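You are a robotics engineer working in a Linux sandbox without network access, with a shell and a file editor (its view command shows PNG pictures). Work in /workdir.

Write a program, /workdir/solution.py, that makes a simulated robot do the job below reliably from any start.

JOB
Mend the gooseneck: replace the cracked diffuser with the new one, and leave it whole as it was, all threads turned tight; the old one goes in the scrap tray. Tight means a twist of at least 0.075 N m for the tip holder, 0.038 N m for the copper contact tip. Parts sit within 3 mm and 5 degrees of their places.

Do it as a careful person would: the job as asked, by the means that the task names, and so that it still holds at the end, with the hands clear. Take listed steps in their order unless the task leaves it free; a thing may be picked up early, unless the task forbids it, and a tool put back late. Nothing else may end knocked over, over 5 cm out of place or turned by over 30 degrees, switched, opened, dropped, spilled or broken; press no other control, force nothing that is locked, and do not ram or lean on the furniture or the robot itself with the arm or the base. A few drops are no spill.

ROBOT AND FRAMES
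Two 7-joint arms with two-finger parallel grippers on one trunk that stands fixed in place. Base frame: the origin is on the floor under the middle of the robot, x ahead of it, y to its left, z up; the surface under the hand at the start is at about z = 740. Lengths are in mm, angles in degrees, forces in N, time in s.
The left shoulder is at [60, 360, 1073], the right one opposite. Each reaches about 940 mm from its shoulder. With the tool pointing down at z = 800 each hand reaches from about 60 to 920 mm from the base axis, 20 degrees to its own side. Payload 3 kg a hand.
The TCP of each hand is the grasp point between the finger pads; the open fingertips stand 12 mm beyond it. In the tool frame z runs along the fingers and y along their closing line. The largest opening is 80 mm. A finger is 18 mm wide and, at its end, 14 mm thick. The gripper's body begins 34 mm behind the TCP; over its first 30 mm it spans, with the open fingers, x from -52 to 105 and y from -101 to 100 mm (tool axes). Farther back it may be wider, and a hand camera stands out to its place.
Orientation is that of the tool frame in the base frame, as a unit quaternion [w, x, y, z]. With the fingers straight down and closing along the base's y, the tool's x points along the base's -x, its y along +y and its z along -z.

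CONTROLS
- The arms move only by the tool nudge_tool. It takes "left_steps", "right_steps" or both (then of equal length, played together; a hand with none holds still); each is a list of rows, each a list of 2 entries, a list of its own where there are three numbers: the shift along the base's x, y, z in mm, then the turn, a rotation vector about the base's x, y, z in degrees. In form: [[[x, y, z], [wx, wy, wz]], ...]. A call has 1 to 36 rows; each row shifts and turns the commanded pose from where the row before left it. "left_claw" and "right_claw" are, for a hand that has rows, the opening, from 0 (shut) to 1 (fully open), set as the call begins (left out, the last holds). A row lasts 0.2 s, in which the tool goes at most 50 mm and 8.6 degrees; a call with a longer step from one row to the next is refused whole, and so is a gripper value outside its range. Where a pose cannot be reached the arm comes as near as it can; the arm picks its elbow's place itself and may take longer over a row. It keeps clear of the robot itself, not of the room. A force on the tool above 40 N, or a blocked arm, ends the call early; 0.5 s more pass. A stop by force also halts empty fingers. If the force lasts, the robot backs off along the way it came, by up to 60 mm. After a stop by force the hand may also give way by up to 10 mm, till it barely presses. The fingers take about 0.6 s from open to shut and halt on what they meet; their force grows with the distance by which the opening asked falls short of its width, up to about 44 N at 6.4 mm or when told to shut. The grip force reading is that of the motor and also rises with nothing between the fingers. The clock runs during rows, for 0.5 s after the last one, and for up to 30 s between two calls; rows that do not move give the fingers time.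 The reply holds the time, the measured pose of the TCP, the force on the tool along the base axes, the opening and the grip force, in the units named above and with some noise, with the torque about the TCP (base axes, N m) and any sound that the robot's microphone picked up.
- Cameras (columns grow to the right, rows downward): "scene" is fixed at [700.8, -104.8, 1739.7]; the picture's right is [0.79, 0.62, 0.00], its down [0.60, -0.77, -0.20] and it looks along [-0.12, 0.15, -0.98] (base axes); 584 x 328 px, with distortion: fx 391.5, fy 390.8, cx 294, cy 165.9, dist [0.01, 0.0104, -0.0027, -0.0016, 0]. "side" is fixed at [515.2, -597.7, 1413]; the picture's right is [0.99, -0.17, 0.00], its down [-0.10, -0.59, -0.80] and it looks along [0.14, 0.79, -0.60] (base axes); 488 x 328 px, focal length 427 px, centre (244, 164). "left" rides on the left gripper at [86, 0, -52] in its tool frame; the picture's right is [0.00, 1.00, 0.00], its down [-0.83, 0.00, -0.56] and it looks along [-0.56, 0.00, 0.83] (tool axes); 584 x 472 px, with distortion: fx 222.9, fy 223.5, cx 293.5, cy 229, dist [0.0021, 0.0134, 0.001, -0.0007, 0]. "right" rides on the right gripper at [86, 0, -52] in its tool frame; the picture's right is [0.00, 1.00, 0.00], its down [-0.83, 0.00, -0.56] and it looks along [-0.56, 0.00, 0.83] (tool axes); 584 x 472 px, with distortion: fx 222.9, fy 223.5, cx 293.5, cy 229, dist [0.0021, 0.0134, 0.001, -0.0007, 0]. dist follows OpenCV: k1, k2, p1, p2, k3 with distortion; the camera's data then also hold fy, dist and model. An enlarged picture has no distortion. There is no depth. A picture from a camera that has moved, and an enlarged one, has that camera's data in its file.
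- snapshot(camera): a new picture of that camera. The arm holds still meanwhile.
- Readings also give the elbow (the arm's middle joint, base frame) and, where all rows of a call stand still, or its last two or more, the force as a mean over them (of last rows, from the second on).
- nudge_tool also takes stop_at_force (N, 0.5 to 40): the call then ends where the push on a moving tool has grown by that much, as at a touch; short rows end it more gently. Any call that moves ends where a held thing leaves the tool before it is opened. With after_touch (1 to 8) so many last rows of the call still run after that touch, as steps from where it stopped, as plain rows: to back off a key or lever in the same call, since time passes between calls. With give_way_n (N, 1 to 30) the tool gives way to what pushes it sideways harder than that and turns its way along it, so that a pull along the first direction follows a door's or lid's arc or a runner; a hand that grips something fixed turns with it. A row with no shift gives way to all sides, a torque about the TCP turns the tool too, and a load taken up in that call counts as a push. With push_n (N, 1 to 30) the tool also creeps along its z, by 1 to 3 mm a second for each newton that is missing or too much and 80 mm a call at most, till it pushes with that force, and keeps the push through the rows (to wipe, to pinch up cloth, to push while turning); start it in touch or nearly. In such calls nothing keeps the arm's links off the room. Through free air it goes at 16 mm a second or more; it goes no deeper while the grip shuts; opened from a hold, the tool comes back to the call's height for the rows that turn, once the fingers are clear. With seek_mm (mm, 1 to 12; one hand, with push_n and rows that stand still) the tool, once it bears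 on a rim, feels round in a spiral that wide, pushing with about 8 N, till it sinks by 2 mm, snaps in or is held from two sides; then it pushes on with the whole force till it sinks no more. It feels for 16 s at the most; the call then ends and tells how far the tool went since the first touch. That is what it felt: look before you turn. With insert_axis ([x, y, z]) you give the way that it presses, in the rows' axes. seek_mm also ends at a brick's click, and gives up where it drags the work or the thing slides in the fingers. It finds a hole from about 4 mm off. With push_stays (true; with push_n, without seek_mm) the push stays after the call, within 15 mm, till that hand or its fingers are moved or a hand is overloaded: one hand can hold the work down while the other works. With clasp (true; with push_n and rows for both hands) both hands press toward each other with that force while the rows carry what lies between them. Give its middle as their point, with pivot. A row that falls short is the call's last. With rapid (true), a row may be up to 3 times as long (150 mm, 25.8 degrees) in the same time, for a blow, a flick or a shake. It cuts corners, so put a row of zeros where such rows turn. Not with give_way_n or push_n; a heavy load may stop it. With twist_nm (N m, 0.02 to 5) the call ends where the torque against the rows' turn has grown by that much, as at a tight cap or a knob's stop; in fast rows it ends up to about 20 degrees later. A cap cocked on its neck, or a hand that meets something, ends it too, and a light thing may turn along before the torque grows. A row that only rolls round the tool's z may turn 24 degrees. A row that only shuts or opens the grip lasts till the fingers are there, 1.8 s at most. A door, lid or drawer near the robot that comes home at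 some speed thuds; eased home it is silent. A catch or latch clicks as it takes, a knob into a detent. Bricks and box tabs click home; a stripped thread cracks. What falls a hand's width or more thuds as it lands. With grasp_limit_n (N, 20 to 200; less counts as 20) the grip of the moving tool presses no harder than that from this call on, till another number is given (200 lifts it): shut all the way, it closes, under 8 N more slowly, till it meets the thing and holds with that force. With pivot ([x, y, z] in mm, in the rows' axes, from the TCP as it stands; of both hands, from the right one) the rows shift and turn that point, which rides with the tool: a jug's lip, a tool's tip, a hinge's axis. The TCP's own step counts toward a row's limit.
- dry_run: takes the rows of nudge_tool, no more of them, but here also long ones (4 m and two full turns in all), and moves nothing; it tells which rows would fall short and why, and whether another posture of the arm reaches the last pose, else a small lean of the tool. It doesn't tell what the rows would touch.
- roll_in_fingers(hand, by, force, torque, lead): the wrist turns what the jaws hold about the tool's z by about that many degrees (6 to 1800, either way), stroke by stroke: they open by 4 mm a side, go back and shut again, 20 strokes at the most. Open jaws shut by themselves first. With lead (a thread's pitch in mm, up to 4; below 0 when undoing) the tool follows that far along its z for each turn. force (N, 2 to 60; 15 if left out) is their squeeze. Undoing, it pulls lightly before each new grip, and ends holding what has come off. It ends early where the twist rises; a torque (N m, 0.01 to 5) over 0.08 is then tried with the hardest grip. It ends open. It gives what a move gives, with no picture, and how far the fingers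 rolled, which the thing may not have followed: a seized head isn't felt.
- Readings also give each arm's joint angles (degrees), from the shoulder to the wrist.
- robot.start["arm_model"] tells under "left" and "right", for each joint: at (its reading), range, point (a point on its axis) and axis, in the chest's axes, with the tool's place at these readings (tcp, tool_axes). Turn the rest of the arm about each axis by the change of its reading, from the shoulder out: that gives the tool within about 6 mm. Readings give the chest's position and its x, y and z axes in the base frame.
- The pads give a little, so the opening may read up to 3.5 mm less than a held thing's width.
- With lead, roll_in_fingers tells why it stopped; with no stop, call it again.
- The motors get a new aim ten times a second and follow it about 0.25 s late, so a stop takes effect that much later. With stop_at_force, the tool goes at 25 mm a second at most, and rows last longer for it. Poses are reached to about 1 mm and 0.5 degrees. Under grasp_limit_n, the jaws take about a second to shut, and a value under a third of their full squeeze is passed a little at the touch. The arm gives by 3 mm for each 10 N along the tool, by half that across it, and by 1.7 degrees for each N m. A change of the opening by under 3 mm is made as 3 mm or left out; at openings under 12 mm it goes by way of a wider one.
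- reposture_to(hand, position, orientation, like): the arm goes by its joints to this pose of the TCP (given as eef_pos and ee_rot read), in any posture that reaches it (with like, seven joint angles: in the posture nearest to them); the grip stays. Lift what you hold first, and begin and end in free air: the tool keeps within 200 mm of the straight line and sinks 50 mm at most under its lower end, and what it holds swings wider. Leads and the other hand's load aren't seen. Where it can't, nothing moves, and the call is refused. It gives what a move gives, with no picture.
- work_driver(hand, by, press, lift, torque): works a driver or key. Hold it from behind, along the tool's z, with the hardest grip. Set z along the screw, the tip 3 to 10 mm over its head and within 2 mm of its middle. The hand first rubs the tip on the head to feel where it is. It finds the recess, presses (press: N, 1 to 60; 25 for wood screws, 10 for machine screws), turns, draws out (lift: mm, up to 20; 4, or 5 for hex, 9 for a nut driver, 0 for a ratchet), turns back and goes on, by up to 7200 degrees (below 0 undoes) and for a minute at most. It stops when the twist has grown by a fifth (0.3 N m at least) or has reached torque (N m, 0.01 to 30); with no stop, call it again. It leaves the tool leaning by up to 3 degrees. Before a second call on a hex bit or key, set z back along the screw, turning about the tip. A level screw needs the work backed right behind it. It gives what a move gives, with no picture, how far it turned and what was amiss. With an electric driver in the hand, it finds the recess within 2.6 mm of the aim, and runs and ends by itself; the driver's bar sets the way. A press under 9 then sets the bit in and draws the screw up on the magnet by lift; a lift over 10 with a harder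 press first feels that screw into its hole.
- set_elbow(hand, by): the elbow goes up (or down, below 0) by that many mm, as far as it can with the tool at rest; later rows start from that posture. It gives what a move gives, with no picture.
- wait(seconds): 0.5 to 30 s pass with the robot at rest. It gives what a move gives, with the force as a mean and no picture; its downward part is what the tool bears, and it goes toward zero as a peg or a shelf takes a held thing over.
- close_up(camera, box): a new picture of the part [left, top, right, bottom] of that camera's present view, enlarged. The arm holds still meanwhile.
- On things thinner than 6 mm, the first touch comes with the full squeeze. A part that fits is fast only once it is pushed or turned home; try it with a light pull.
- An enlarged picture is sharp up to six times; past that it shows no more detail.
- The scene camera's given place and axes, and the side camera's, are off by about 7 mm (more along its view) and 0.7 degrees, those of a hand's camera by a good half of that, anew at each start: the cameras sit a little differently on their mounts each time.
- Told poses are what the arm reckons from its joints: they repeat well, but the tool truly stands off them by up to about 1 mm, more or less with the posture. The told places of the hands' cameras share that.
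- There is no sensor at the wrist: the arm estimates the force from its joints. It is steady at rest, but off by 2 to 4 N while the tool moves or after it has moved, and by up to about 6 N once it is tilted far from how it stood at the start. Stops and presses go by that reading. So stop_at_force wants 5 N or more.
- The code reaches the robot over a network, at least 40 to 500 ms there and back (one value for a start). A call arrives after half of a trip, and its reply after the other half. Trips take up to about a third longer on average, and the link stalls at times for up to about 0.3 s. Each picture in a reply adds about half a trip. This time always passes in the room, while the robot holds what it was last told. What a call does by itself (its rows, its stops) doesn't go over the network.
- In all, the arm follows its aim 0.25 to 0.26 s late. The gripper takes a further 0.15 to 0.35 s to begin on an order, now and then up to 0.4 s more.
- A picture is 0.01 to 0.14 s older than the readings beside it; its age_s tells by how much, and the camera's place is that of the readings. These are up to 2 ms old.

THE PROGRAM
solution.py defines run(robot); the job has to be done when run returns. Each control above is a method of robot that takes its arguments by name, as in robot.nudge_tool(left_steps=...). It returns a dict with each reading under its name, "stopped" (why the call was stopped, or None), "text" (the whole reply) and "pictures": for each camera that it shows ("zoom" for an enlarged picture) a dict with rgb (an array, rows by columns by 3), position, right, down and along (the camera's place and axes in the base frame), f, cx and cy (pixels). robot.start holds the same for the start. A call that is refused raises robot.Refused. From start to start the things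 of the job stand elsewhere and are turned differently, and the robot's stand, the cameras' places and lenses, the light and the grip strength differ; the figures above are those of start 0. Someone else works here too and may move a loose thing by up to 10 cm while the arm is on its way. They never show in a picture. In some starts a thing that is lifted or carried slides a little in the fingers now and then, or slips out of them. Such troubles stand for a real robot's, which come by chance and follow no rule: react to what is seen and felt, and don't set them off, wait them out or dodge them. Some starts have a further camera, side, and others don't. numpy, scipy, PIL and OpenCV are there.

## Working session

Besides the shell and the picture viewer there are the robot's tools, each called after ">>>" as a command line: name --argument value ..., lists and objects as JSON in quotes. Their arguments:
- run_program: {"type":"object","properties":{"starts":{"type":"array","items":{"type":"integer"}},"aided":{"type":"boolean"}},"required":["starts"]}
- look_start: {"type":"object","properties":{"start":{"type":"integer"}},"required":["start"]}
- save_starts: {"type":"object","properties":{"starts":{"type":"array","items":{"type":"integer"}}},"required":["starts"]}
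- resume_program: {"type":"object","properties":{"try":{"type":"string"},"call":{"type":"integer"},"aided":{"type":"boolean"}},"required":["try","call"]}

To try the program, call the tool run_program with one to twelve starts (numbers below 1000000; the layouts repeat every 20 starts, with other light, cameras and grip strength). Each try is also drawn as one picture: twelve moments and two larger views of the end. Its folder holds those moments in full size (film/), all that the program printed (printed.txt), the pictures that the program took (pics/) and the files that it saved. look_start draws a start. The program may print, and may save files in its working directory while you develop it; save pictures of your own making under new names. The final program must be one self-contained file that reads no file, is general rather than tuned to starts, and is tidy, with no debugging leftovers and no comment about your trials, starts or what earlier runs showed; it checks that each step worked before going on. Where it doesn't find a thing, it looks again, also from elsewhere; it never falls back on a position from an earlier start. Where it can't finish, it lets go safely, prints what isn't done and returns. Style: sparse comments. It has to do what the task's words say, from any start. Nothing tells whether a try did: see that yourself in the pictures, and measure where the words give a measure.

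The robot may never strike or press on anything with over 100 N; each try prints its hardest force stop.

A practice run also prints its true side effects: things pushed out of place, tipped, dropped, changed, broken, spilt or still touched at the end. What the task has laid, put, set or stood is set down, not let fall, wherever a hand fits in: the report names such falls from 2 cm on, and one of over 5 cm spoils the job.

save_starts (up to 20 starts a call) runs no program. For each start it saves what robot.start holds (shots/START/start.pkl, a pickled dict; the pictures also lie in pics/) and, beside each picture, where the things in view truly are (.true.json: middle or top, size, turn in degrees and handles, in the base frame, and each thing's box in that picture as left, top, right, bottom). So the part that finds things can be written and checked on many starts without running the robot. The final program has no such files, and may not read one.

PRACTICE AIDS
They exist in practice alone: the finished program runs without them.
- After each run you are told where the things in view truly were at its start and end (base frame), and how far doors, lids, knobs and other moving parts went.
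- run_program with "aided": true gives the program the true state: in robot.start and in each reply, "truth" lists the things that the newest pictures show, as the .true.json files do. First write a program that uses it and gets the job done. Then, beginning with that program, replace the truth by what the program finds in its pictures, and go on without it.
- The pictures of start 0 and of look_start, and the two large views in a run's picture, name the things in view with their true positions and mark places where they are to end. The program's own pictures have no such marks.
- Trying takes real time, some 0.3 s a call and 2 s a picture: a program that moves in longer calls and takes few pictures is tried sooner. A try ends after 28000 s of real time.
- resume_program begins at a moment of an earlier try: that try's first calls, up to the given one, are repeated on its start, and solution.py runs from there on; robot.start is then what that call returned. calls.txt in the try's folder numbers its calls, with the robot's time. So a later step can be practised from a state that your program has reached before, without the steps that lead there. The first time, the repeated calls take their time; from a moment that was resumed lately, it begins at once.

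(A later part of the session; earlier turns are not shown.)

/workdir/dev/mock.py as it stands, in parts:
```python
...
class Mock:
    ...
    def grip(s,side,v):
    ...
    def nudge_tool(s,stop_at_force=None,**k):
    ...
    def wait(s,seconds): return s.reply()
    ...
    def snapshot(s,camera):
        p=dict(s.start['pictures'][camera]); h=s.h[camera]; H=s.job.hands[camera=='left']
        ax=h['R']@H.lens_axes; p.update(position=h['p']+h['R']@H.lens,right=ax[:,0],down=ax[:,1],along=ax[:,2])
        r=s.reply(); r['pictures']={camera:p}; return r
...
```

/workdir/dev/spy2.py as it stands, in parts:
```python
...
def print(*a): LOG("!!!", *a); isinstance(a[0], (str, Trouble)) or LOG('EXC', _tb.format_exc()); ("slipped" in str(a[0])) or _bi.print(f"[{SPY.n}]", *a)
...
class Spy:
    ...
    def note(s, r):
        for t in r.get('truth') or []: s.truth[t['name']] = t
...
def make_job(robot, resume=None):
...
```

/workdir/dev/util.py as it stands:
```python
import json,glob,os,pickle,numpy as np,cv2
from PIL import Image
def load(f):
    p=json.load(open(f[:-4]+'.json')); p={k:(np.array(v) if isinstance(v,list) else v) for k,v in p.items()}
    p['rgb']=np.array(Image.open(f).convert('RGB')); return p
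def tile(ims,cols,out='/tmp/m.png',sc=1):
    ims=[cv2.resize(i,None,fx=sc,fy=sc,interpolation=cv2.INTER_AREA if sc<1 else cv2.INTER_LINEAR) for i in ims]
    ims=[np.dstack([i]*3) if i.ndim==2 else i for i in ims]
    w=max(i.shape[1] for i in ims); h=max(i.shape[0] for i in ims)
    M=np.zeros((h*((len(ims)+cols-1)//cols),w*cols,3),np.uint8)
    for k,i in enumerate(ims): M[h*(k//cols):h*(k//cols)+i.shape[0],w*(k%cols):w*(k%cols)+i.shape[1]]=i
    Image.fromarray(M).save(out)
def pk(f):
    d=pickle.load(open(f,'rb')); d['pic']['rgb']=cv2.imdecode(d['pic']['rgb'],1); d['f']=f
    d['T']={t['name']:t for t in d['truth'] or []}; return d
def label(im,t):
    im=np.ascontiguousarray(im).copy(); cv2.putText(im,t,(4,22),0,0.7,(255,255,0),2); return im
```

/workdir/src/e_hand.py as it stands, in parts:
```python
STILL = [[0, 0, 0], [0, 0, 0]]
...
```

```bash
cd /workdir && cat src/e_hand.py; cat dev/tipang.py; cat dev/x4.py; cat dev/build.sh; cat dev/spy2.py
```

```text
STILL = [[0, 0, 0], [0, 0, 0]]
WRIST_LENGTH, WRIST_OFFSET, FOREARM_RADIUS = 207.0, 88.0, 66.0


class Hand:
    """An arm with its gripper and camera."""

    def __init__(self, robot, side):
        self.robot, self.side = robot, side
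        self.sign = 1 if side == "right" else -1
        self.shoulder = np.array(robot.start["chest position"]) + robot.start["arm_model"][side]["point"][0]
        self.holding = None
        self.note(robot.start)
        self.optics = robot.start["pictures"][side]
        pos, axes = View(self.optics).told
        self.lens, self.lens_axes = self.local(pos), self.axes.T @ axes
        self.mount = np.zeros(6)
        self.table_tones = None
        self.post = None

    def note(self, reply):
        """Takes in the readings; the joints tell how far round the wrist is wound."""
        w, x, y, z = reply[f"{self.side}_ee_rot"]
        self.pos, self.axes = np.array(reply[f"{self.side}_eef_pos"]), Rotation.from_quat([x, y, z, w]).as_matrix()
        self.width = reply[f"{self.side}_grip_width"]
        self.joints = reply[f"{self.side}_joint angles"]
        rough = self.sign * (self.joints[0] + self.joints[2] - self.joints[6])
        self.yaw = rough + wrap(bearing(self.axes[:, 1]) - 90 - rough)
        self.pitch = float(np.degrees(np.arctan2(self.axes[:, 2] @ heading(self.yaw), -self.axes[2, 2])))

    def local(self, points):
        return (points - self.pos) @ self.axes

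    def world(self, points):
        return self.pos + points @ self.axes.T

    def azimuth(self, point):
        return bearing(point - self.shoulder)

    def to_elbow(self, wrist):
        """The way from the wrist to where the elbow about stands."""
        span = wrist - self.shoulder
        lift = np.sqrt(max(0, 365 ** 2 - (np.linalg.norm(span) - 70) ** 2 / 4))
        return lift * unit(UP - span * span[2] / (span @ span)) - 0.6 * span

    def reaches(self, pos, yaw=None, pitch=0.0):
        along = attitude(yaw or 0.0, pitch)[:, 2]
        wrist, azimuth = pos - WRIST_LENGTH * along, self.azimuth(pos)
        back = self.shoulder - wrist
        rise = back @ along
        if not 300 < np.hypot(np.linalg.norm(back - rise * along) - WRIST_OFFSET, rise) < 715:
            return False
        if abs(pitch) > 8 and (along + unit(self.to_elbow(wrist))) @ heading(azimuth) > -0.08:
            return False
        return yaw is None or -100 <= self.sign * (yaw - azimuth) <= 190

    def forearm(self, pos, axes):
        """The centres of balls that cover the wrist and forearm at this pose."""
        along = axes[:, 2]
        to_elbow = self.to_elbow(pos - WRIST_LENGTH * along)
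        aside = unit(np.cross(along, to_elbow))
        joint = pos - WRIST_LENGTH * along + WRIST_OFFSET * np.cross(aside, along)
        return joint + np.array([[0, 0], [45, 0], [85, 0], [85, 0.15], [60, 0.3]]) @ [self.sign * aside, to_elbow]

    def within_reach(self, pos, yaw=None, pitch=0.0):
        """The point, drawn in toward the shoulder or pushed out from it as far as need be."""
        outward = heading(self.azimuth(pos))
        for shift in sorted(range(-500, 300, 5), key=abs):
            if self.reaches(pos + shift * outward, yaw, pitch):
                return pos + shift * outward
        return pos

    def route(self, pos, yaw, pitch):
        """Poses that lead to this one within reach, with the fingers straight down on the way."""
        setting_out = [(self.within_reach(self.pos), self.yaw, 0)] * (abs(self.pitch) > 8)
        arriving = [(self.within_reach(pos), yaw, 0)] * bool(abs(pitch) > 8)
        return setting_out + arriving + [(self.within_reach(pos, yaw, pitch), yaw, pitch)]

    def rows(self, poses, step, swing=8.0):
        """Rows that lead from here through poses of (position, yaw, pitch)."""
        rows, (pos, yaw, pitch), axes = [], (self.pos, self.yaw, self.pitch), self.axes
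        for to, to_yaw, to_pitch in poses:
            count = int(1 + max(np.linalg.norm(to - pos) / step, np.hypot(to_yaw - yaw, to_pitch - pitch) / swing))
            shares = np.linspace(0, 1, count + 1)
            if count > 2 and 20 < step <= 50:
                shares = np.r_[0, 0.35 / count, shares[1:-1], 1 - 0.35 / count, 1]
            askew = Rotation.from_matrix(axes @ attitude(yaw, pitch).T).as_rotvec(degrees=True)
            for share, part in zip(shares[1:], np.diff(shares)):
                then = turn(askew * (1 - share)) @ attitude(yaw + share * (to_yaw - yaw), pitch + share * (to_pitch - pitch))
                twist = Rotation.from_matrix(then @ axes.T).as_rotvec(degrees=True)
                rows.append([((to - pos) * part).round(3).tolist(), twist.round(3).tolist()])
                axes = then
            pos, yaw, pitch = to, to_yaw, to_pitch
        return rows

    def can_follow(self, poses):
        try:
            reply = self.robot.dry_run(**{f"{self.side}_steps": self.rows(poses, 120, 30)})
        except self.robot.Refused:
            return False
        return "would fall short" not in reply["text"]

    def play(self, rows, opening=None, touch=None):
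        """Returns whether the tool met the force given as touch."""
        options = {} if touch is None else {"stop_at_force": touch}
        if opening is not None:
            options[f"{self.side}_claw"] = min(1.0, opening / 80)
        for first in range(0, len(rows), 36):
            reply = self.robot.nudge_tool(**{f"{self.side}_steps": rows[first:first + 36]}, **options)
            self.note(reply)
            if "left the tool" in reply["text"]:
                self.note(self.robot.wait(seconds=0.5))
            if self.holding and self.width < 4:
                part, self.holding = self.holding, None
                part.lose(self.pos)
                raise Trouble(f"the {part.name} slipped out of the fingers")
            if "as much as was asked" in reply["text"]:
                return True
            if reply["stopped"] or "out of reach" in reply["text"]:
                raise Trouble(f"the {self.side} arm was stopped or fell short")
        return False

    def glide(self, poses, step=45.0, **options):
        return self.play(self.rows(poses, step), **options)

    def move(self, pos, yaw=None, pitch=None, **options):
        pose = np.asarray(pos, float), self.yaw if yaw is None else yaw, self.pitch if pitch is None else pitch
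        return self.glide([pose], **options)

    def shift(self, by, step=10.0, **options):
        count = int(1 + np.linalg.norm(by) / step)
        return self.play([[(by / count).round(3).tolist(), [0, 0, 0]]] * count, **options)

    def centre(self, carried, target, within=0.3):
        """Brings a point that rides with the tool over the target."""
        for _ in range(4):
            miss = at_height(target - self.world(carried), 0)
            if np.linalg.norm(miss) < within:
                return
            self.shift(0.85 * miss)

    def grip(self, opening):
        if opening:
            self.holding = None
        self.play([STILL] * 3, opening=opening)

    def raise_elbow(self):
        """A twisted upper arm would swing the elbow far out on the way home."""
        if abs(wrap(self.joints[2], 180)) > 50:
            with suppress(self.robot.Refused):
                self.note(self.robot.set_elbow(hand=self.side, by=150))

    def roll(self, **how):
        reply = self.robot.roll_in_fingers(hand=self.side, **how)
        self.note(reply)
        return reply.get("fingers rolled", 0.0), reply["stopped"] or ""

    def pixel(self, point):
        """Where the camera's plain picture shows a point, and how deep the point lies."""
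        local = (self.local(point) - self.lens - self.lens_axes @ self.mount[:3]) @ self.lens_axes @ turn(self.mount[3:])
        optics = self.optics
        lens = np.array([[optics["f"], 0, optics["cx"]], [0, optics.get("fy", optics["f"]), optics["cy"]], [0, 0, 1.0]])
        return cv2.projectPoints(local[None], np.zeros(3), np.zeros(3), lens, optics.get("dist"))[0].ravel(), local[2]

    def look(self):
        return View(self.robot.snapshot(camera=self.side)["pictures"][self.side], self.mount)

    def zoom(self, point, radius):
        pixel, depth = self.pixel(point)
        size = np.array(self.optics["rgb"].shape[1::-1])
        box = np.round(size * np.clip(2 * radius * self.optics["f"] / max(depth, 1) / size[1], 0.17, 1))
        corner = np.clip(np.round(pixel - box / 2), 0, size - box)
        reply = self.robot.close_up(camera=self.side, box=np.r_[corner, corner + box].astype(int).tolist())
        return View(next(iter(reply["pictures"].values())), self.mount)
import sys; sys.path.insert(0,'dev')
from util import *
for run in sys.argv[1:]:
    o=[]
    for f in sorted(glob.glob(f'runs/{run}/d/*.pk'),key=lambda f:int(os.path.basename(f).split('_')[0])):
        d=pickle.load(open(f,'rb')); n=int(os.path.basename(f).split('_')[0]); T={t['name']:t for t in d['truth'] or []}
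        a,b=T.get('tip holder'),T.get('copper contact tip')
        if a or b: o.append((n,a and a['turn'] if a and 'turn' in a else a and a.get('yaw'),b and b.get('turn',b.get('yaw'))))
    print(run,o); print(b or a)
def run(robot):
    job = make_job(robot, ('026_start48', 136)); h = job.main
    job.withdraw(job.helper)
    job.travel(h, job.post + [-70, 0, 0], 0, 0, 80)
    h.move(job.post + [-75, 0, job.floor + 75], 0, 15)
    h.zoom(job.post + [0, 20, job.floor + 55], 70)
    job.travel(h, job.post + [0, -70, 0], 90, 0, 80)
    h.move(job.post + [0, -75, job.floor + 65], 90, 25)
    h.zoom(job.post + [0, 10, job.floor + 50], 70)
    job.rise(h)
#!/bin/bash
cd /workdir; cat src/[a-f]_*.py dev/spy2.py "$@" > solution.py; python -c "import ast;ast.parse(open('solution.py').read())"; python -m pyflakes solution.py 2>/dev/null | grep -v redefin


import pickle as _pk, time as _time, os as _os, traceback as _tb, builtins as _bi
np.set_printoptions(precision=2, suppress=True, linewidth=200)
_LOG = open('log.txt', 'a', buffering=1)
def LOG(*a): _bi.print(*a, file=_LOG)
def print(*a): LOG("!!!", *a); isinstance(a[0], (str, Trouble)) or LOG('EXC', _tb.format_exc()); ("slipped" in str(a[0])) or _bi.print(f"[{SPY.n}]", *a)
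SPY = None
class Spy:
    def __init__(s, robot, n=0):
        global SPY; SPY = s
        s._r = robot; s.start = robot.start; s.Refused = robot.Refused; s.n = n; s.truth = {}; s.last = robot.start; s.job = None; s.hook = None; s.pic = None
        s.note(robot.start); _os.makedirs('d', exist_ok=True); _os.makedirs('st', exist_ok=True)
    def note(s, r):
        for t in r.get('truth') or []: s.truth[t['name']] = t
    def __getattr__(s, name):
        def f(**k):
            if s.hook: s.hook(name, k)
            r = getattr(s._r, name)(**k); s.n += 1; s.note(r)
            if name == 'dry_run': LOG(f'  {s.n} dry', r['text'][:200].replace('\n', ' | '))
            elif 'left_eef_pos' in r:
                s.last = r
                h = 'left' if ('left_steps' in k or k.get('hand') == 'left') else 'right'
                q = r[h + '_ee_rot']; R = Rotation.from_quat([q[1], q[2], q[3], q[0]]).as_matrix(); yaw = bearing(R[:, 1]) - 90
                ex = [l for l in r['text'].split('\n') if not l.startswith(('left_', 'right_', 'clock', 'chest', 'strokes', 'stops so far', 'truth')) and 'joints allow' not in l]
                ex = ' | '.join(ex).replace("the commanded pose now lies on the row's line, as far along as the tool got", '').replace('the force on the tool changed by as much as was asked', 'TOUCH')
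                LOG(f"  {s.n} t{r['clock']:.0f} {name[:4]} {h[0]}", ' '.join(f'{a[-5:]}={round(float(b), 2)}' for a, b in k.items() if 'steps' not in a and a != 'hand'), r[h + '_eef_pos'],
                    f"y{wrap(yaw):.1f} p{np.degrees(np.arctan2(R[:,2] @ heading(yaw), -R[2,2])):.1f} F{r[h+'_force']} w{r[h+'_grip_width']} g{r[h+'_gripper_force']:.0f}", ex)
            for c, p in r['pictures'].items():
                p = dict(p); p['rgb'] = cv2.imencode('.png', p['rgb'])[1]
                s.pic = dict(pic=p, cam=k.get('camera'), truth=r.get('truth'), state={a: b for a, b in s.last.items() if a not in ('pictures', 'arm_model', 'truth', 'text')}, fits=[])
                s.picfile = f'd/{s.n:03d}_{c}.pk'; s.save()
            return r
        return f
    def save(s): _pk.dump(s.pic, open(s.picfile, 'wb'))

def _wrap(obj, name, after=None, before=None):
    old = obj[name] if isinstance(obj, dict) else getattr(obj, name)
    def new(*a, **k):
        if before: before(*a, **k)
        r = old(*a, **k)
        if after: after(r, *a, **k)
        return r
    if isinstance(obj, dict): obj[name] = new
    else: setattr(obj, name, new)
_TN = {'nozzle': 'copper gas nozzle'}
def _tr(part):
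    t = SPY.truth.get(_TN.get(part.name, part.name)); return f" TRUE {t['centre']} tilt {t['tilt']}" if t else ''
def _shape(s): return [k for k in ('NOZZLE', 'HOLDER', 'DIFFUSER', 'NOZZLE_MOUTH') if globals()[k] is s][0]
def _loc(r, view, shape, *a, **k):
    SPY.pic['fits'].append((_shape(shape), r, view.eye, view.axes)); SPY.save(); LOG(f'      fit@{SPY.n}', _shape(shape), r[0], r[1], f'{r[2]:.2f}')
_wrap(globals(), 'locate', _loc)
def _seek(r, part, hand, view, *a):
    SPY.tint = np.median(sample(view.tones, view.project(part.shape.skin(r[0], r[1], view.eye))), (0, 1)) - hand.table_tones
_wrap(Part, 'seek', _seek)
_wrap(Part, 'accept', lambda r, part, foot, axis, share, *a: LOG('      REC', part.name, r, f'{share:.2f}', 'tint', SPY.tint, 'foot_h %.1f' % (foot[2] - SPY.job.floor), _tr(part)))
_wrap(Job, 'inspect', lambda r, job, hand, part: LOG('      HELD', part.name, r, part.held[0], 'lean %.1f' % righting_pitch(part.held[1]), 'foot-post', hand.world(part.held[0]) - at_height(hand.post, job.floor), _tr(part)))
_wrap(Job, 'choose', lambda r, job, hand, part, ways: LOG('      WAY', hand.side, part.name, r and tuple(r)))
_wrap(Job, 'calibrate', lambda r, job, hand: LOG('      CAL', hand.side, hand.post, hand.mount, 'floor %.2f' % job.floor))
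_wrap(Job, 'survey', lambda r, job: LOG('      SURVEY', job.post, 'STAND', job.stand_yaw, job.tray.centre, job.leaflet and (job.leaflet.centre, job.leaflet.yaw)))
_wrap(Job, 'offer', lambda r, job, hand, part, yaw: LOG('      OFFER', part.name, r))
def _ud(r, view, foot, axis):
    middle = foot + axis * DIFFUSER.length / 2; ray = unit(view.eye - middle); out = axis * np.sign(axis @ ray)
    face, _, bore = refine(view, BORE, middle + out * DIFFUSER.length / 2, out, slides(across(ray), 0.3) + slides([ray], 1), reaches=(6, 3))
    LOG('      ENDS', r, 'cos %.2f bore %.2f chamfer %.2f' % (out @ ray, bore, refine(view, CHAMFER, face + 0.5 * out, out, slides(across(ray), 0.02), reaches=(3,))[2]), _tr(SPY.job.new))
_wrap(globals(), 'ends_mixed_up', _ud)
_wrap(Job, 'measure_tray', lambda r, job, hand: LOG('      TRAY', job.tray.centre, job.tray.yaw))
def _dump(job, step, subject):
    names = [w for w, s, u in job.steps() if s == step and u is subject]
    LOG('=== STEP', SPY.n, names or step.__name__)
    st = dict(job={k: getattr(job, k) for k in ('floor', 'post', 'bad_spots', 'stand_yaw')}, tray=job.tray and (job.tray.centre, job.tray.yaw), leaflet=job.leaflet and (job.leaflet.centre, job.leaflet.yaw),
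              hands=[{k: getattr(h, k) for k in ('mount', 'post', 'table_tones')} for h in job.hands], parts=[{k: getattr(p, k) for k in ('foot', 'axis', 'last_seen', 'flats')} for p in job.parts], start=START)
    _pk.dump(st, open(f'st/{SPY.n:03d}.pk', 'wb'))
_wrap(Job, 'attempt', before=_dump)
START = None
def make_job(robot, resume=None):
    global START
    if resume is None:
        START = {k: robot.start[k] for k in ('chest position', 'arm_model')}; START['pictures'] = {c: robot.start['pictures'][c] for c in ('left', 'right')}
        START['first'] = {k: v for k, v in robot.start.items() if k not in ('pictures', 'truth')}
        job = Job(Spy(robot))
    else:
        st = _pk.load(open(f'/workdir/runs/{resume[0]}/st/{resume[1]:03d}.pk', 'rb')); START = st['start']
        spy = Spy(robot, resume[1]); now = robot.start; spy.start = dict(START['first'], pictures=START['pictures'])
        job = Job(spy); job.__dict__.update(st['job']); job.stand_yaw = st['job'].get('stand_yaw', 90); job.place_post(job.post); job.tray = Tray(*st['tray']); job.leaflet = st['leaflet'] and Leaflet(*st['leaflet'])
        if 'left_eef_pos' not in now: now = spy.wait(seconds=0.5)
        for h, s in zip(job.hands, st['hands']): h.__dict__.update(s); h.note(now)
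        for p, s in zip(job.parts, st['parts']): p.__dict__.update(s)
    SPY.job = job
    return job
def guarded(job, steps):
    try: job.mend(steps)
    except Exception as e: LOG(_tb.format_exc()); print('CRASH', repr(e)[:100])
def run(robot):
    job = make_job(robot); guarded(job, job.steps())
```

```bash
cd /workdir && sed -n 300,470p src/f_job.py
```

```text
        for base, axis in product({self.ground(spot + 12 * heading(float(a))) for a in range(0, 360, 90)}, axes):
            middle = view.on_level(view.project(spot), base - part.lowest(axis[2]) + axis[2] * shape.length / 2)
            guesses.append((middle - axis * shape.length / 2, axis))
        foot, axis, share = part.seek(hand, view, guesses, 25, LOOSE, 10 if crowded else 5)
        middle = foot + axis * shape.length / 2
        least = min(0.86, least + 0.05 * sum(apart(middle, decoy) < 35 for decoy in part.decoys))
        return self.in_sight(view, middle, part) and part.accept(foot, axis, share, least)

    def examine_post(self, hand, part):
        seat, travel = at_height(hand.post, self.floor + part.seat), part.entry - part.seat + 3
        view = hand.zoom(seat + UP * (part.shape.length + travel) / 2, (part.shape.length + travel) / 2 + 10)
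        guesses = [(seat + height * UP, UP) for height in np.arange(0, travel, 2)]
        freedoms = slides(LEVEL, 0.6) + slides([UP], 2) + swings(LEVEL, 1)
        part.axis = UP
        return part.accept(*part.seek(hand, view, guesses, 1.5, freedoms))

    def scan(self, hand, view, part, least):
        """Examines the likeliest spots of a wide view."""
        level = self.floor + part.shape.radius
        spots = [spot for spot in Plan(view, level).spots(part, self.leaflet, 16) if self.in_sight(view, spot + 8 * UP, part)][:7]
        if self.tray and part.last_seen is not None and self.in_sight(view, at_height(self.tray.centre, level), part):
            spots += [at_height(self.tray.centre + k * self.tray.frame[:, 0], level) for k in (0, -40, 40)]
        return any(self.examine(hand, part, spot, least) for spot in spots)

    def overlook(self, point, prefer, twist=0, height=None):
        """Brings a hand's camera over a point and returns that hand."""
        hand = min((prefer, self.other(prefer)),
                   key=lambda hand: max(800, apart(point, hand.shoulder)) + 10 * max(42, hand.sign * hand.azimuth(point)))
        yaw = hand.azimuth(point) + twist * hand.sign
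        self.travel(hand, point - 20 * heading(yaw), yaw, opening=80, height=height)
        return hand

    def find(self, part, prefer):
        """Brings the part's place up to date, searching the bench if it has gone."""
        if self.on_post(part):
            return
        if part.foot is not None and self.examine(self.overlook(part.middle, prefer), part, part.middle):
            return
        near = self.post if part.last_seen is None else part.last_seen
        part.lose(near)
        self.robot.wait(seconds=2)
        if apart(near, self.post) < 40:
            self.travel(self.main, self.post, 0, opening=80)
            if self.examine_post(self.main, part):
                return
        close_by = [(near, 0), (near - [180, 0, 0], 0), (near, 100), (near, 180), (near, -80)]
        all_over = [(self.post + [dx, dy, 0], 0) for dy in (-50, -380, 300) for dx in (-20, -240)]
        for (least, height), (point, twist) in product(((0.76, 360), (0.66, CRUISE_HEIGHT)), close_by + all_over):
            hand = self.overlook(point, prefer, twist, height)
            if self.scan(hand, hand.look(), part, least):
                self.examine(self.overlook(part.middle, prefer, twist), part, part.middle)
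                return
        raise Lost(f"the {part.name} is nowhere to be seen")

    def inspect(self, hand, part):
        """Measures how the part sits in the fingers: first about where it was, then wherever it may have slid."""
        shape, (foot, axis) = part.shape, part.held

        def behind_pads(points):
            x, y, z = (hand.local(points) - [hand.lens[0], 0, hand.lens[2]]).T
            return (np.abs(np.degrees(np.arctan2(-x, z)) - 57) < 8) & (np.abs(y) > hand.width / 2 - 2.2)

        def between_pads(foot, axis):
            core = hand.local(foot + np.linspace(0, shape.length, 40)[:, None] * axis)
            return np.any(np.all(np.abs(core) < [12, 3.5, 14], 1))

        def possible(foot, axis):
            return between_pads(foot, axis) and part.coloured(hand, view, foot, axis)

        x, y, z = hand.axes.T
        best, far = 0.62, int(20 + 0.3 * shape.length)
        near_by = product([0], (0, -3, 3), (0, -3, 3), (0, -3, 3))
        all_over = product((0, -6, 6), range(-42, 43, 7), (0, -6, 6), range(-8, far, 4))
        for margin, play, changes in ((14, 0.7, near_by), (far, 2, all_over)):
            view = hand.zoom(hand.world(foot + axis * shape.length / 2), shape.length / 2 + margin)
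            swung = [(turn([skew, tilt, 0]), [dx, 0, dz]) for skew, tilt, dx, dz in changes]
            guesses = [(hand.world(swing @ (foot + slid)), hand.axes @ swing @ axis) for swing, slid in swung]
            freedoms = slides([x, z], 2) + slides([y], play) + swings([y], 3) + swings([x, z], play)
            seen, seen_axis, share = locate(view, shape, [guess for guess in guesses if between_pads(*guess)] or guesses,
                                            (1 + play, 3), freedoms, behind_pads, False, 8, possible)
            if share > best:
                best, part.held = share + 0.03, (hand.local(seen), seen_axis @ hand.axes)
            if best > (0.73 if part.pale else 0.8):
                break
        return best > 0.62

    # Taking up and putting down

    def skimming(self, part, axes):
        """The TCP's height at which the fingers just clear what the part rests on."""
        return max(part.base, self.floor) + 1.5 - (finger_points(0) @ axes[2]).min()

    def grasps(self, hand, part):
        if part.standing:
            grip = part.middle + UP * (part.grip - part.shape.length / 2)
            ways = [(0 if part.flats is None else 0.4 * abs(wrap(yaw - part.flats, 60)), grip, yaw, pitch)
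                    for yaw, pitch in product(YAWS, (0,) if self.on_post(part) else (0, 15, -15, 30, -30))]
        else:
            grips = [(8 * rank, part.foot + part.axis * height) for rank, height in enumerate(part.side_grips)]
            ways = [(*grip, bearing(part.axis) + 180 * turns, pitch)
                    for grip, turns, pitch in product(grips, range(-2, 3), (32, 16, 0, -25, -40, -52))]
        width, obstacles = part.width if part.standing else 2 * part.shape.radius, self.obstacles(part)
        for cost, tcp, yaw, pitch in ways:
            axes = attitude(yaw, pitch)
            tcp = at_height(tcp, max(tcp[2], self.skimming(part, axes)))
            if hand.reaches(tcp, yaw, pitch) and part.obstacle().distance(tcp + HAND_BODY @ axes.T).min() > 2:
                cost += part.resting((part.foot - tcp) @ axes, part.axis @ axes, part is not self.old)[0] + 0.5 * abs(pitch)
                cost += 80 * (part.axis[2] > 0.97 and abs(pitch) > part.lean)
                cost += 30 * (clearance(obstacles, np.linspace(part.middle, tcp + 35 * UP + axes @ hand.lens, 20)) < 2)
                yield Way(cost, tcp, yaw, pitch, width + 24)
                yield Way(cost + 14, tcp, yaw, pitch, width + 10)

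    def ways_out(self, part):
        """The straight moves that take the part farther into the open, each with its cost."""
        obstacles, shape = self.obstacles(part), part.shape
        core = part.middle + np.linspace(-1, 1, 5)[:, None] * part.axis * (shape.length / 2 - shape.radius)

        def crowding(point):
            ranges = [60 if thing.top > self.floor + 60 else 20 for thing in obstacles]
            near = np.exp(-np.divide([thing.distance(at_height(point, self.floor)) for thing in obstacles], ranges)).sum()
            return near + np.exp(max(self.post[0] - 220 - point[0], abs(point[1] - self.post[1]) - 420) / 30)

        for forward in heading(np.arange(0, 360, 22.5)):
            gaps = np.minimum.accumulate([clearance(obstacles, core + by * forward) for by in range(0, 91, 5)])
            for length in (25, 50, 90):
                gain = 1 - crowding(part.middle + length * forward) / crowding(part.middle)
                if gain > 0.1 and gaps[length // 5] > min(gaps[0], shape.radius) - 3:
                    yield 0.1 * length - 100 * gain, length * forward

    def sweeps(self, hand, part):
        """Ways to bring the part into the open: dragged between the fingers, or pushed from behind with them shut."""
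        shape, body = part.shape, part.obstacle()
        pushes = [] if self.on_post(part) else list(self.ways_out(part))
        for yaw, pitch in product(range(-210, 211, 15), (0, 15, 32, -25, -40, -52)):
            axes = attitude(yaw, pitch)
            middle = at_height(part.middle, self.skimming(part, axes) + 1)
            if not hand.reaches(middle, yaw, pitch):
                continue
            skew = abs(part.axis @ axes[:, 1])
            opening = round(shape.length * skew + 2 * shape.radius * np.sqrt(max(0, 1 - skew ** 2)) + 9)
            for (cost, push), aside in product(pushes, (0, -1, 1)):
                cost += 0.3 * abs(pitch) + 15 * abs(aside)
                tcp = middle + 7 * aside * heading(yaw)
                if opening < 70 and body.distance(tcp + HAND_BODY @ axes.T).min() > 2:
                    yield Way(cost, tcp, yaw, pitch, opening, push)
                if yaw % 30 == 0:
                    forward, side = unit(push), unit(np.cross(UP, push))
                    tcp = middle + aside * side * max(7, 0.35 * shape.length * abs(side @ part.axis))
                    points = tcp + hand_points(0) @ axes.T
                    tcp -= forward * next(by for by in range(16, 400, 4) if body.distance(points - by * forward).min() > 4)
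                    cost += 25 + 0.5 * abs(wrap(yaw - bearing(push), 90)) - 10 * abs(forward @ part.axis)
                    for lift in (0, PLATE):
                        yield Way(cost + 2 * lift, tcp + lift * UP, yaw, pitch, 0, push + 6 * forward)

    def sweep(self, hand, part, way):
        self.travel(hand, way.tcp, way.yaw, way.pitch, way.opening)
        if hand.move(way.tcp, way.yaw, way.pitch, touch=8):
            raise Trouble(f"the fingers do not get down beside the {part.name}")
        hand.grip(0)
        hand.shift(way.push + 2 * UP, 5, touch=8)
        part.place(part.foot + at_height(hand.pos - way.tcp, 0), part.axis)
        part.misses = 0
        if way.opening:
            hand.grip(way.opening)
        else:
            hand.shift(-5 * unit(way.push))
        self.rise(hand)

    def approach(self, hand, part, way):
        """Hovers over the part for a close look. Returns where to grip, or None if that needs planning anew."""
        before, axis = part.middle, part.axis
```

```bash
cd /workdir && ls runs | tail -40 | tr '\n' ' '; ls runs/032_start72 runs/032_start72/st; grep -n "STEP" runs/032_start72/log.txt; python dev/tipang.py 032_start72; tail -30 runs/032_start72/printed.txt
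```

```text
030_start56 030_start57 030_start58 030_start59 031_start60 031_start61 031_start62 031_start63 031_start64 031_start65 031_start66 031_start67 031_start68 031_start69 031_start70 031_start71 032_start72 032_start73 032_start74 032_start75 032_start76 032_start77 032_start78 032_start79 032_start80 032_start81 032_start82 032_start83 033_start50 033_start53 033_start56 033_start57 033_start59 033_start84 033_start85 033_start86 033_start87 033_start88 033_start89 033_start90 runs/032_start72:
calls.txt
d
film
film.png
log.txt
pics
printed.txt
solution.py
st

runs/032_start72/st:
000.pk
006.pk
021.pk
034.pk
036.pk
060.pk
082.pk
107.pk
133.pk
162.pk
174.pk
201.pk
207.pk
1:=== STEP 0 <lambda>
9:=== STEP 6 <lambda>
26:=== STEP 21 <lambda>
41:=== STEP 34 <lambda>
44:=== STEP 36 ['take off the nozzle']
73:=== STEP 60 ['unscrew the tip holder']
100:=== STEP 82 ['put the cracked diffuser in the scrap tray']
131:=== STEP 107 ['fit the new diffuser']
167:=== STEP 133 ['screw the tip holder tight']
205:=== STEP 162 ['tighten the contact tip']
219:=== STEP 174 ['push the nozzle home']
255:=== STEP 201 ['see that the cracked diffuser lies in the tray']
263:=== STEP 207 withdraw
264:=== STEP 207 withdraw
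032_start72 [(3, None, -90.0), (4, None, -90.0), (5, None, -90.0), (6, None, -90.0), (10, None, -90.0), (12, None, -90.0), (14, None, -90.0), (16, None, -90.0), (18, None, -90.0), (26, None, -90.0), (28, None, -90.0), (30, None, -90.0), (32, None, -90.0), (34, None, -90.0), (36, None, -90.0), (41, None, -90.0), (51, -90.0, -90.0), (52, -90.0, -90.0), (60, -90.0, -90.0), (64, -90.0, -90.0), (73, 120.0, 120.0), (74, 120.0, 120.0), (82, 120.0, 120.0), (87, 120.0, 120.0), (95, 120.0, 120.0), (96, 120.0, 120.0), (105, 120.0, 120.0), (107, 120.0, 120.0), (110, 120.0, 120.0), (114, 120.0, 120.0), (121, 120.0, 120.0), (123, 120.0, 120.0), (129, 120.0, 120.0), (133, 120.0, 120.0), (136, 120.0, 120.0), (140, 120.0, 120.0), (147, -90.0, -90.0), (149, -89.0, -89.0), (155, -89.0, -89.0), (162, -90.0, -90.0), (174, -90.0, -87.0), (177, -90.0, -87.0), (181, -90.0, -87.0), (188, -90.0, -87.0), (190, -90.0, -87.0), (192, -90.0, -87.0), (201, -90.0, -87.0), (205, -90.0, -87.0), (207, -90.0, -87.0)]
{'name': 'copper contact tip', 'centre': [660.0, -10.0, 906.0], 'size': [10.0, 10.0, 29.0], 'yaw': -87.0, 'tilt': 0, 'foot_top_z': [891.0, 920.0]}
[208] The gooseneck is mended.
```

```bash
cd /workdir && sed -n 73,100p runs/032_start72/log.txt | cut -c1-330; sed -n 190,222p runs/032_start72/log.txt | cut -c1-330; cat runs/032_start72/calls.txt | sed -n 160,176p
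```

```text
=== STEP 60 ['unscrew the tip holder']
  61 dry every row is in reach
      WAY right tip holder (np.float64(0.5494856954999309), array([660.31, -10.68, 894.7 ]), 20, 0, 39, array([0., 0., 0.]))
  62 t109 nudg r _claw=0.49 [661.0, -11.0, 1005.4] y20.2 p0.1 F[-0.8, -0.2, -0.4] w39.2 g0 
  63 t111 nudg r  [659.8, -9.7, 948.0] y20.1 p0.2 F[-0.1, 0.6, 0.0] w39.2 g0 
      fit@64 HOLDER [660.39 -10.67 879.08] [0.01 0.   1.  ] 0.87
      REC tip holder True 0.87 tint [-0.53  0.83  0.87] foot_h 139.4  TRUE [660.0, -10.0, 888.0] tilt 0
  65 t114 nudg r force=8.0 [660.9, -11.3, 903.2] y20.2 p0.2 F[0.1, 0.5, 0.5] w39.2 g0 
  66 t115 nudg r  [660.6, -10.5, 902.9] y20.2 p0.1 F[0.3, 0.2, 0.6] w39.2 g0 
  67 t117 nudg r force=8.0 [660.1, -10.1, 894.4] y20.2 p0.1 F[0.0, -0.4, 0.2] w39.2 g0 
  68 t184 roll r by=-1800.0 lead=-1.0 force=25.0 [660.0, -10.5, 897.5] y-109.8 p-0.3 F[-1.1, 1.0, -0.8] w25.8 g0 fingers rolled: -950.0
  69 t229 roll r by=-1800.0 lead=-1.0 force=25.0 [659.8, -10.2, 903.6] y-119.7 p-0.7 F[-1.2, -0.2, -1.3] w13.8 g25 fingers rolled: -530.0 | stopped: it has come off its thread and is still held
  70 t231 nudg r  [660.1, -10.4, 924.4] y-119.7 p-0.7 F[-0.9, 0.6, -0.8] w13.5 g44 
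  71 t232 nudg r  [659.7, -10.3, 948.5] y-119.7 p-0.7 F[-0.7, 1.1, 0.3] w13.5 g44 
  72 t239 nudg r  [511.6, -62.3, 948.1] y30.3 p0.1 F[0.1, 0.6, -0.7] w13.5 g44 
      fit@74 HOLDER [512.33 -61.85 931.71] [-0.   -0.01  1.  ] 0.95
      HELD tip holder True [-0.84 -0.04 16.39] lean -0.2 foot-post [-147.98  -51.16  192.01]  TRUE [512.0, -61.0, 941.0] tilt 1
  75 dry every row is in reach
      WAY right tip holder (np.float64(8.796353596885146), array([509.62, -61.03, 756.12]), 30, np.float64(0.0), 31.5, array([0., 0., 0.]))
  76 t242 nudg r  [509.7, -60.1, 949.4] y29.8 p-0.1 F[0.3, 0.0, -1.3] w13.5 g44 
  77 t244 nudg r  [508.9, -61.1, 810.1] y29.8 p0.3 F[-0.8, -0.9, -0.6] w13.5 g44 
  78 t249 nudg r force=6.0 [509.6, -60.9, 756.4] y29.7 p0.3 F[-0.2, 1.1, 0.4] w13.5 g44 stopped in row 20 (right hand): TOUCH; 
  79 t250 nudg r _claw=0.39 [509.6, -61.0, 756.4] y29.7 p0.3 F[-0.3, 1.1, 0.5] w31.5 g0 
  80 t252 nudg r  [509.0, -61.1, 781.3] y29.7 p0.3 F[0.6, 0.0, -0.2] w31.5 g0 
  81 t255 nudg r  [509.6, -61.7, 1004.0] y29.8 p0.1 F[-1.0, 0.5, 0.0] w31.5 g0 
      fit@82 HOLDER [508.75 -61.58 740.89] [0.01 0.   1.  ] 0.92
      REC tip holder True 0.92 tint [-0.62  0.69  0.64] foot_h 1.2  TRUE [510.0, -60.0, 749.0] tilt 0
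=== STEP 82 ['put the cracked diffuser in the scrap tray']
  151 t369 nudg r  [659.2, -10.7, 911.2] y-179.5 p0.3 F[0.1, 0.2, -0.7] w13.5 g44 
  152 t370 nudg r  [660.3, -10.3, 911.1] y-179.5 p0.3 F[-0.5, 0.4, -1.3] w13.5 g44 
  153 t371 nudg r  [659.1, -10.6, 910.8] y-179.5 p0.3 F[-0.2, 0.6, -1.1] w13.5 g44 
  154 t372 nudg r force=7.0 [659.3, -10.5, 904.7] y-179.5 p0.3 F[-1.0, 0.5, -0.6] w13.5 g44 
      fit@155 HOLDER [660.13 -10.75 888.89] [-0.01  0.01  1.  ] 0.94
      HELD tip holder True [ 0.92  0.19 15.81] lean 0.8 foot-post [ -0.18  -0.07 149.19]  TRUE [660.0, -10.0, 898.0] tilt 0
  156 t374 nudg r force=7.0 [659.2, -10.5, 898.7] y-179.5 p0.3 F[-1.5, 0.6, -0.1] w13.5 g43 stopped in row 4 (right hand): TOUCH; 
      OFFER tip holder 143.18645709147836
  157 t380 nudg r  [660.8, -10.6, 898.6] y-0.2 p0.2 F[6.0, 1.9, -0.3] w13.5 g44 
  158 t443 roll r by=1800.0 lead=1.0 force=25.0 orque=0.16 [660.2, -10.4, 895.3] y-91.3 p0.2 F[-1.2, 0.3, -0.1] w22.8 g0 fingers rolled: 990.0
  159 t489 roll r by=1800.0 lead=1.0 force=25.0 orque=0.16 [659.9, -10.8, 895.2] y57.2 p-0.4 F[0.1, 0.5, 0.4] w22.8 g0 fingers rolled: 316.0 | stopped: the twist at the wrist rose to the torque asked for
  160 t491 nudg r _claw=0.49 [659.9, -10.8, 895.2] y57.2 p-0.4 F[0.1, 0.5, 0.4] w38.8 g0 
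  161 t493 nudg r  [660.0, -10.6, 950.9] y57.2 p-0.3 F[0.0, 0.3, -0.3] w38.8 g0 
      fit@162 HOLDER [660.12 -10.87 879.29] [0. 0. 1.] 0.90
      REC tip holder True 0.90 tint [-0.49  0.83  0.95] foot_h 139.6  TRUE [660.0, -10.0, 888.0] tilt 0
=== STEP 162 ['tighten the contact tip']
  163 t495 nudg r  [659.6, -10.0, 1004.7] y57.2 p-0.4 F[-0.5, -0.6, 1.4] w38.8 g0 
  164 t498 nudg r _claw=0.33 [660.7, -11.0, 1004.1] y0.0 p-0.1 F[-0.3, 0.2, 1.1] w25.8 g0 
  165 t499 nudg r  [660.4, -11.3, 936.1] y0.0 p0.3 F[0.3, 0.3, 1.4] w25.8 g0 
  166 t500 nudg r  [660.1, -10.2, 936.0] y0.1 p0.3 F[0.7, -0.1, 0.8] w25.8 g0 
  167 t501 nudg r  [660.2, -11.3, 935.9] y0.1 p0.3 F[0.6, 0.0, 0.8] w25.8 g0 
  168 t502 nudg r  [660.1, -10.1, 936.4] y0.1 p0.3 F[0.7, 0.2, 0.8] w25.8 g0 
  169 t503 nudg r  [660.5, -11.4, 936.0] y0.1 p0.3 F[0.2, 0.5, 0.6] w25.8 g0 
  170 t505 nudg r force=8.0 [661.0, -11.2, 911.4] y0.1 p0.3 F[-0.8, -0.5, 1.3] w25.8 g0 
  171 t518 roll r by=720.0 lead=1.0 force=45.0 orque=0.07 [661.0, -10.8, 911.6] y-8.9 p0.3 F[-0.3, 0.5, 0.0] w15.8 g0 fingers rolled: 2.0 | stopped: the twist at the wrist rose to the torque asked for
  172 t520 nudg r _claw=0.49 [661.0, -10.7, 911.6] y-8.9 p0.3 F[-0.3, 0.6, 0.1] w38.8 g0 
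  173 t521 nudg r  [660.5, -10.7, 950.5] y-8.9 p0.3 F[-0.2, 1.3, -0.7] w38.8 g0 
      fit@174 HOLDER [660.25 -10.64 879.11] [ 0.01 -0.    1.  ] 0.91
      REC tip holder True 0.91 tint [-0.56  0.84  0.93] foot_h 139.4  TRUE [660.0, -10.0, 888.0] tilt 0
=== STEP 174 ['push the nozzle home']
  175 t523 nudg r  [660.7, -10.8, 1004.5] y-8.9 p0.3 F[-0.4, 0.6, 0.9] w38.8 g0 
  176 t526 nudg r _claw=1.0 [564.4, -216.2, 1004.2] y15.9 p0.2 F[-0.7, 2.1, 0.1] w80.0 g0 
      fit@177 NOZZLE [ 582.58 -210.37  741.16] [0.01 0.   1.  ] 0.92
160 490.9 s nudge_tool
161 492.9 s nudge_tool
162 493.3 s close_up
163 494.8 s nudge_tool
164 497.7 s nudge_tool
165 498.9 s nudge_tool
166 500.0 s nudge_tool
167 501.0 s nudge_tool
168 502.1 s nudge_tool
169 503.1 s nudge_tool
170 505.2 s nudge_tool
171 517.6 s roll_in_fingers
172 519.5 s nudge_tool
173 521.1 s nudge_tool
174 521.5 s close_up
175 523.0 s nudge_tool
176 525.5 s nudge_tool
```

```bash
cd /workdir && cat > dev/x5.py <<'EOF'
def run(robot):
    job = make_job(robot, ('032_start72', 162)); h = job.main; r = job.robot
    def tr(tag):
        s = r.snapshot(camera='right'); T = {t['name']: t for t in s['truth']}
        w = r.wait(seconds=1)
        _bi.print(tag, 'yaw %.1f' % h.yaw, 'M', w['right_moment'], 'w', w['right_grip_width'], [(T[n]['yaw'], T[n]['centre'][2]) for n in ('tip holder', 'copper contact tip') if n in T])
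    tr('start')
    h.grip(0); tr('shut')
    def twist(a):
        rep = r.nudge_tool(right_steps=[[[0,0,0],[0,0,a]]] + [STILL]*3); h.note(rep)
    for a in [-1.5]*4 + [1.5]*4 + [2]*10 + [-2]*14:
        twist(a); tr('%+.1f' % a)
EOF
dev/build.sh dev/x5.py
```

```text
(no output)
```

>>> resume_program --try "032_start72" --call 170 --aided true

```text
start 72: the program ran to its end; ended at 642 s after 101 calls; force stops 0; side effects: tn tip is still touched; picture: runs/034_start72/film.png
truly, at the start (base frame, mm): new diffuser middle [746.0, -130.0, 752.0], turned -165.0 degrees; copper contact tip middle [660.0, -10.0, 906.0], turned -90.0 degrees; copper gas nozzle middle [660.0, -10.0, 879.0], turned -90.0 degrees; scrap tray inside top [680.0, 260.0, 744.0], turned -90.0 degrees; scrap tray middle [680.0, 260.0, 755.0], turned -90.0 degrees
truly, at the end (base frame, mm): new diffuser middle [660.0, -10.0, 867.0], turned -175.0 degrees; tip holder middle [660.0, -10.0, 888.0], turned -91.0 degrees; copper contact tip middle [660.0, -10.0, 906.0], turned -86.0 degrees; copper gas nozzle middle [584.0, -209.0, 782.0], turned -72.0 degrees; cracked diffuser middle [679.0, 259.0, 756.0], turned -90.0 degrees; scrap tray inside top [680.0, 260.0, 744.0], turned -90.0 degrees; gooseneck leaflet middle [928.0, -58.0, 873.0], turned -88.0 degrees; scrap tray middle [680.0, 260.0, 755.0], turned -90.0 degrees; spare parts carton middle [840.0, -340.0, 755.0], turned -98.0 degrees
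0.0, 888.0), (-90.0, 906.0)]
shut yaw 0.1 M [-0.03, -0.07, -0.01] w 8.8 [(-90.0, 888.0), (-91.0, 906.0)]
-1.5 yaw -1.4 M [-0.01, -0.11, -0.06] w 8.8 [(-91.0, 888.0), (-91.0, 906.0)]
-1.5 yaw -2.9 M [0.03, -0.01, -0.17] w 8.8 [(-91.0, 888.0), (-91.0, 906.0)]
-1.5 yaw -4.2 M [0.09, -0.08, -0.04] w 8.8 [(-91.0, 888.0), (-91.0, 906.0)]
-1.5 yaw -6.0 M [0.08, -0.05, -0.03] w 8.8 [(-91.0, 888.0), (-91.0, 906.0)]
+1.5 yaw -4.6 M [0.06, 0.0, -0.13] w 8.8 [(-90.0, 888.0), (-89.0, 906.0)]
+1.5 yaw -3.1 M [0.09, -0.05, -0.09] w 8.8 [(-90.0, 888.0), (-88.0, 906.0)]
+1.5 yaw -1.4 M [0.03, -0.04, -0.1] w 8.8 [(-90.0, 888.0), (-86.0, 906.0)]
+1.5 yaw -0.2 M [-0.07, 0.05, -0.15] w 8.8 [(-90.0, 888.0), (-85.0, 906.0)]
+2.0 yaw 1.8 M [-0.16, -0.03, -0.06] w 8.8 [(-90.0, 888.0), (-83.0, 906.0)]
+2.0 yaw 4.1 M [0.09, 0.05, -0.02] w 8.8 [(-90.0, 888.0), (-81.0, 906.0)]
+2.0 yaw 5.8 M [0.1, 0.03, -0.1] w 8.8 [(-90.0, 888.0), (-79.0, 906.0)]
+2.0 yaw 7.8 M [-0.01, 0.14, -0.11] w 8.8 [(-90.0, 888.0), (-77.0, 906.0)]
+2.0 yaw 10.0 M [0.01, -0.06, -0.2] w 8.8 [(-90.0, 888.0), (-75.0, 906.0)]
+2.0 yaw 11.8 M [0.02, -0.11, -0.22] w 8.8 [(-90.0, 888.0), (-73.0, 906.0)]
+2.0 yaw 14.0 M [0.04, 0.0, -0.17] w 8.8 [(-90.0, 888.0), (-71.0, 906.0)]
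+2.0 yaw 16.0 M [0.03, -0.03, -0.16] w 8.8 [(-90.0, 888.0), (-69.0, 906.0)]
+2.0 yaw 17.9 M [0.1, 0.16, -0.08] w 8.8 [(-90.0, 888.0), (-67.0, 906.0)]
+2.0 yaw 19.9 M [0.11, 0.1, -0.09] w 8.8 [(-90.0, 888.0), (-65.0, 906.0)]
-2.0 yaw 18.2 M [0.08, -0.1, -0.15] w 8.8 [(-90.0, 888.0), (-66.0, 906.0)]
-2.0 yaw 16.0 M [0.2, 0.0, -0.15] w 8.8 [(-90.0, 888.0), (-69.0, 906.0)]
-2.0 yaw 14.0 M [-0.01, 0.03, -0.06] w 8.8 [(-90.0, 888.0), (-70.0, 906.0)]
-2.0 yaw 12.3 M [-0.08, 0.21, -0.08] w 8.8 [(-90.0, 888.0), (-72.0, 906.0)]
-2.0 yaw 10.0 M [-0.09, 0.14, -0.09] w 8.8 [(-90.0, 888.0), (-74.0, 906.0)]
-2.0 yaw 8.3 M [-0.04, 0.1, -0.05] w 8.8 [(-91.0, 888.0), (-76.0, 906.0)]
-2.0 yaw 6.3 M [-0.07, 0.1, -0.12] w 8.8 [(-90.0, 888.0), (-78.0, 906.0)]
-2.0 yaw 4.2 M [0.0, -0.04, -0.01] w 8.8 [(-91.0, 888.0), (-80.0, 906.0)]
-2.0 yaw 1.9 M [0.05, 0.1, -0.12] w 8.5 [(-90.0, 888.0), (-79.0, 906.0)]
-2.0 yaw 0.1 M [0.04, 0.04, -0.14] w 9.0 [(-90.0, 888.0), (-80.0, 906.0)]
-2.0 yaw -1.8 M [0.06, -0.08, 0.02] w 9.0 [(-91.0, 888.0), (-81.0, 906.0)]
-2.0 yaw -3.9 M [0.09, 0.0, 0.02] w 9.0 [(-90.0, 888.0), (-82.0, 906.0)]
-2.0 yaw -5.8 M [0.08, 0.08, 0.09] w 9.0 [(-91.0, 888.0), (-84.0, 906.0)]
-2.0 yaw -7.9 M [-0.05, 0.08, -0.07] w 8.8 [(-91.0, 888.0), (-86.0, 906.0)]
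```

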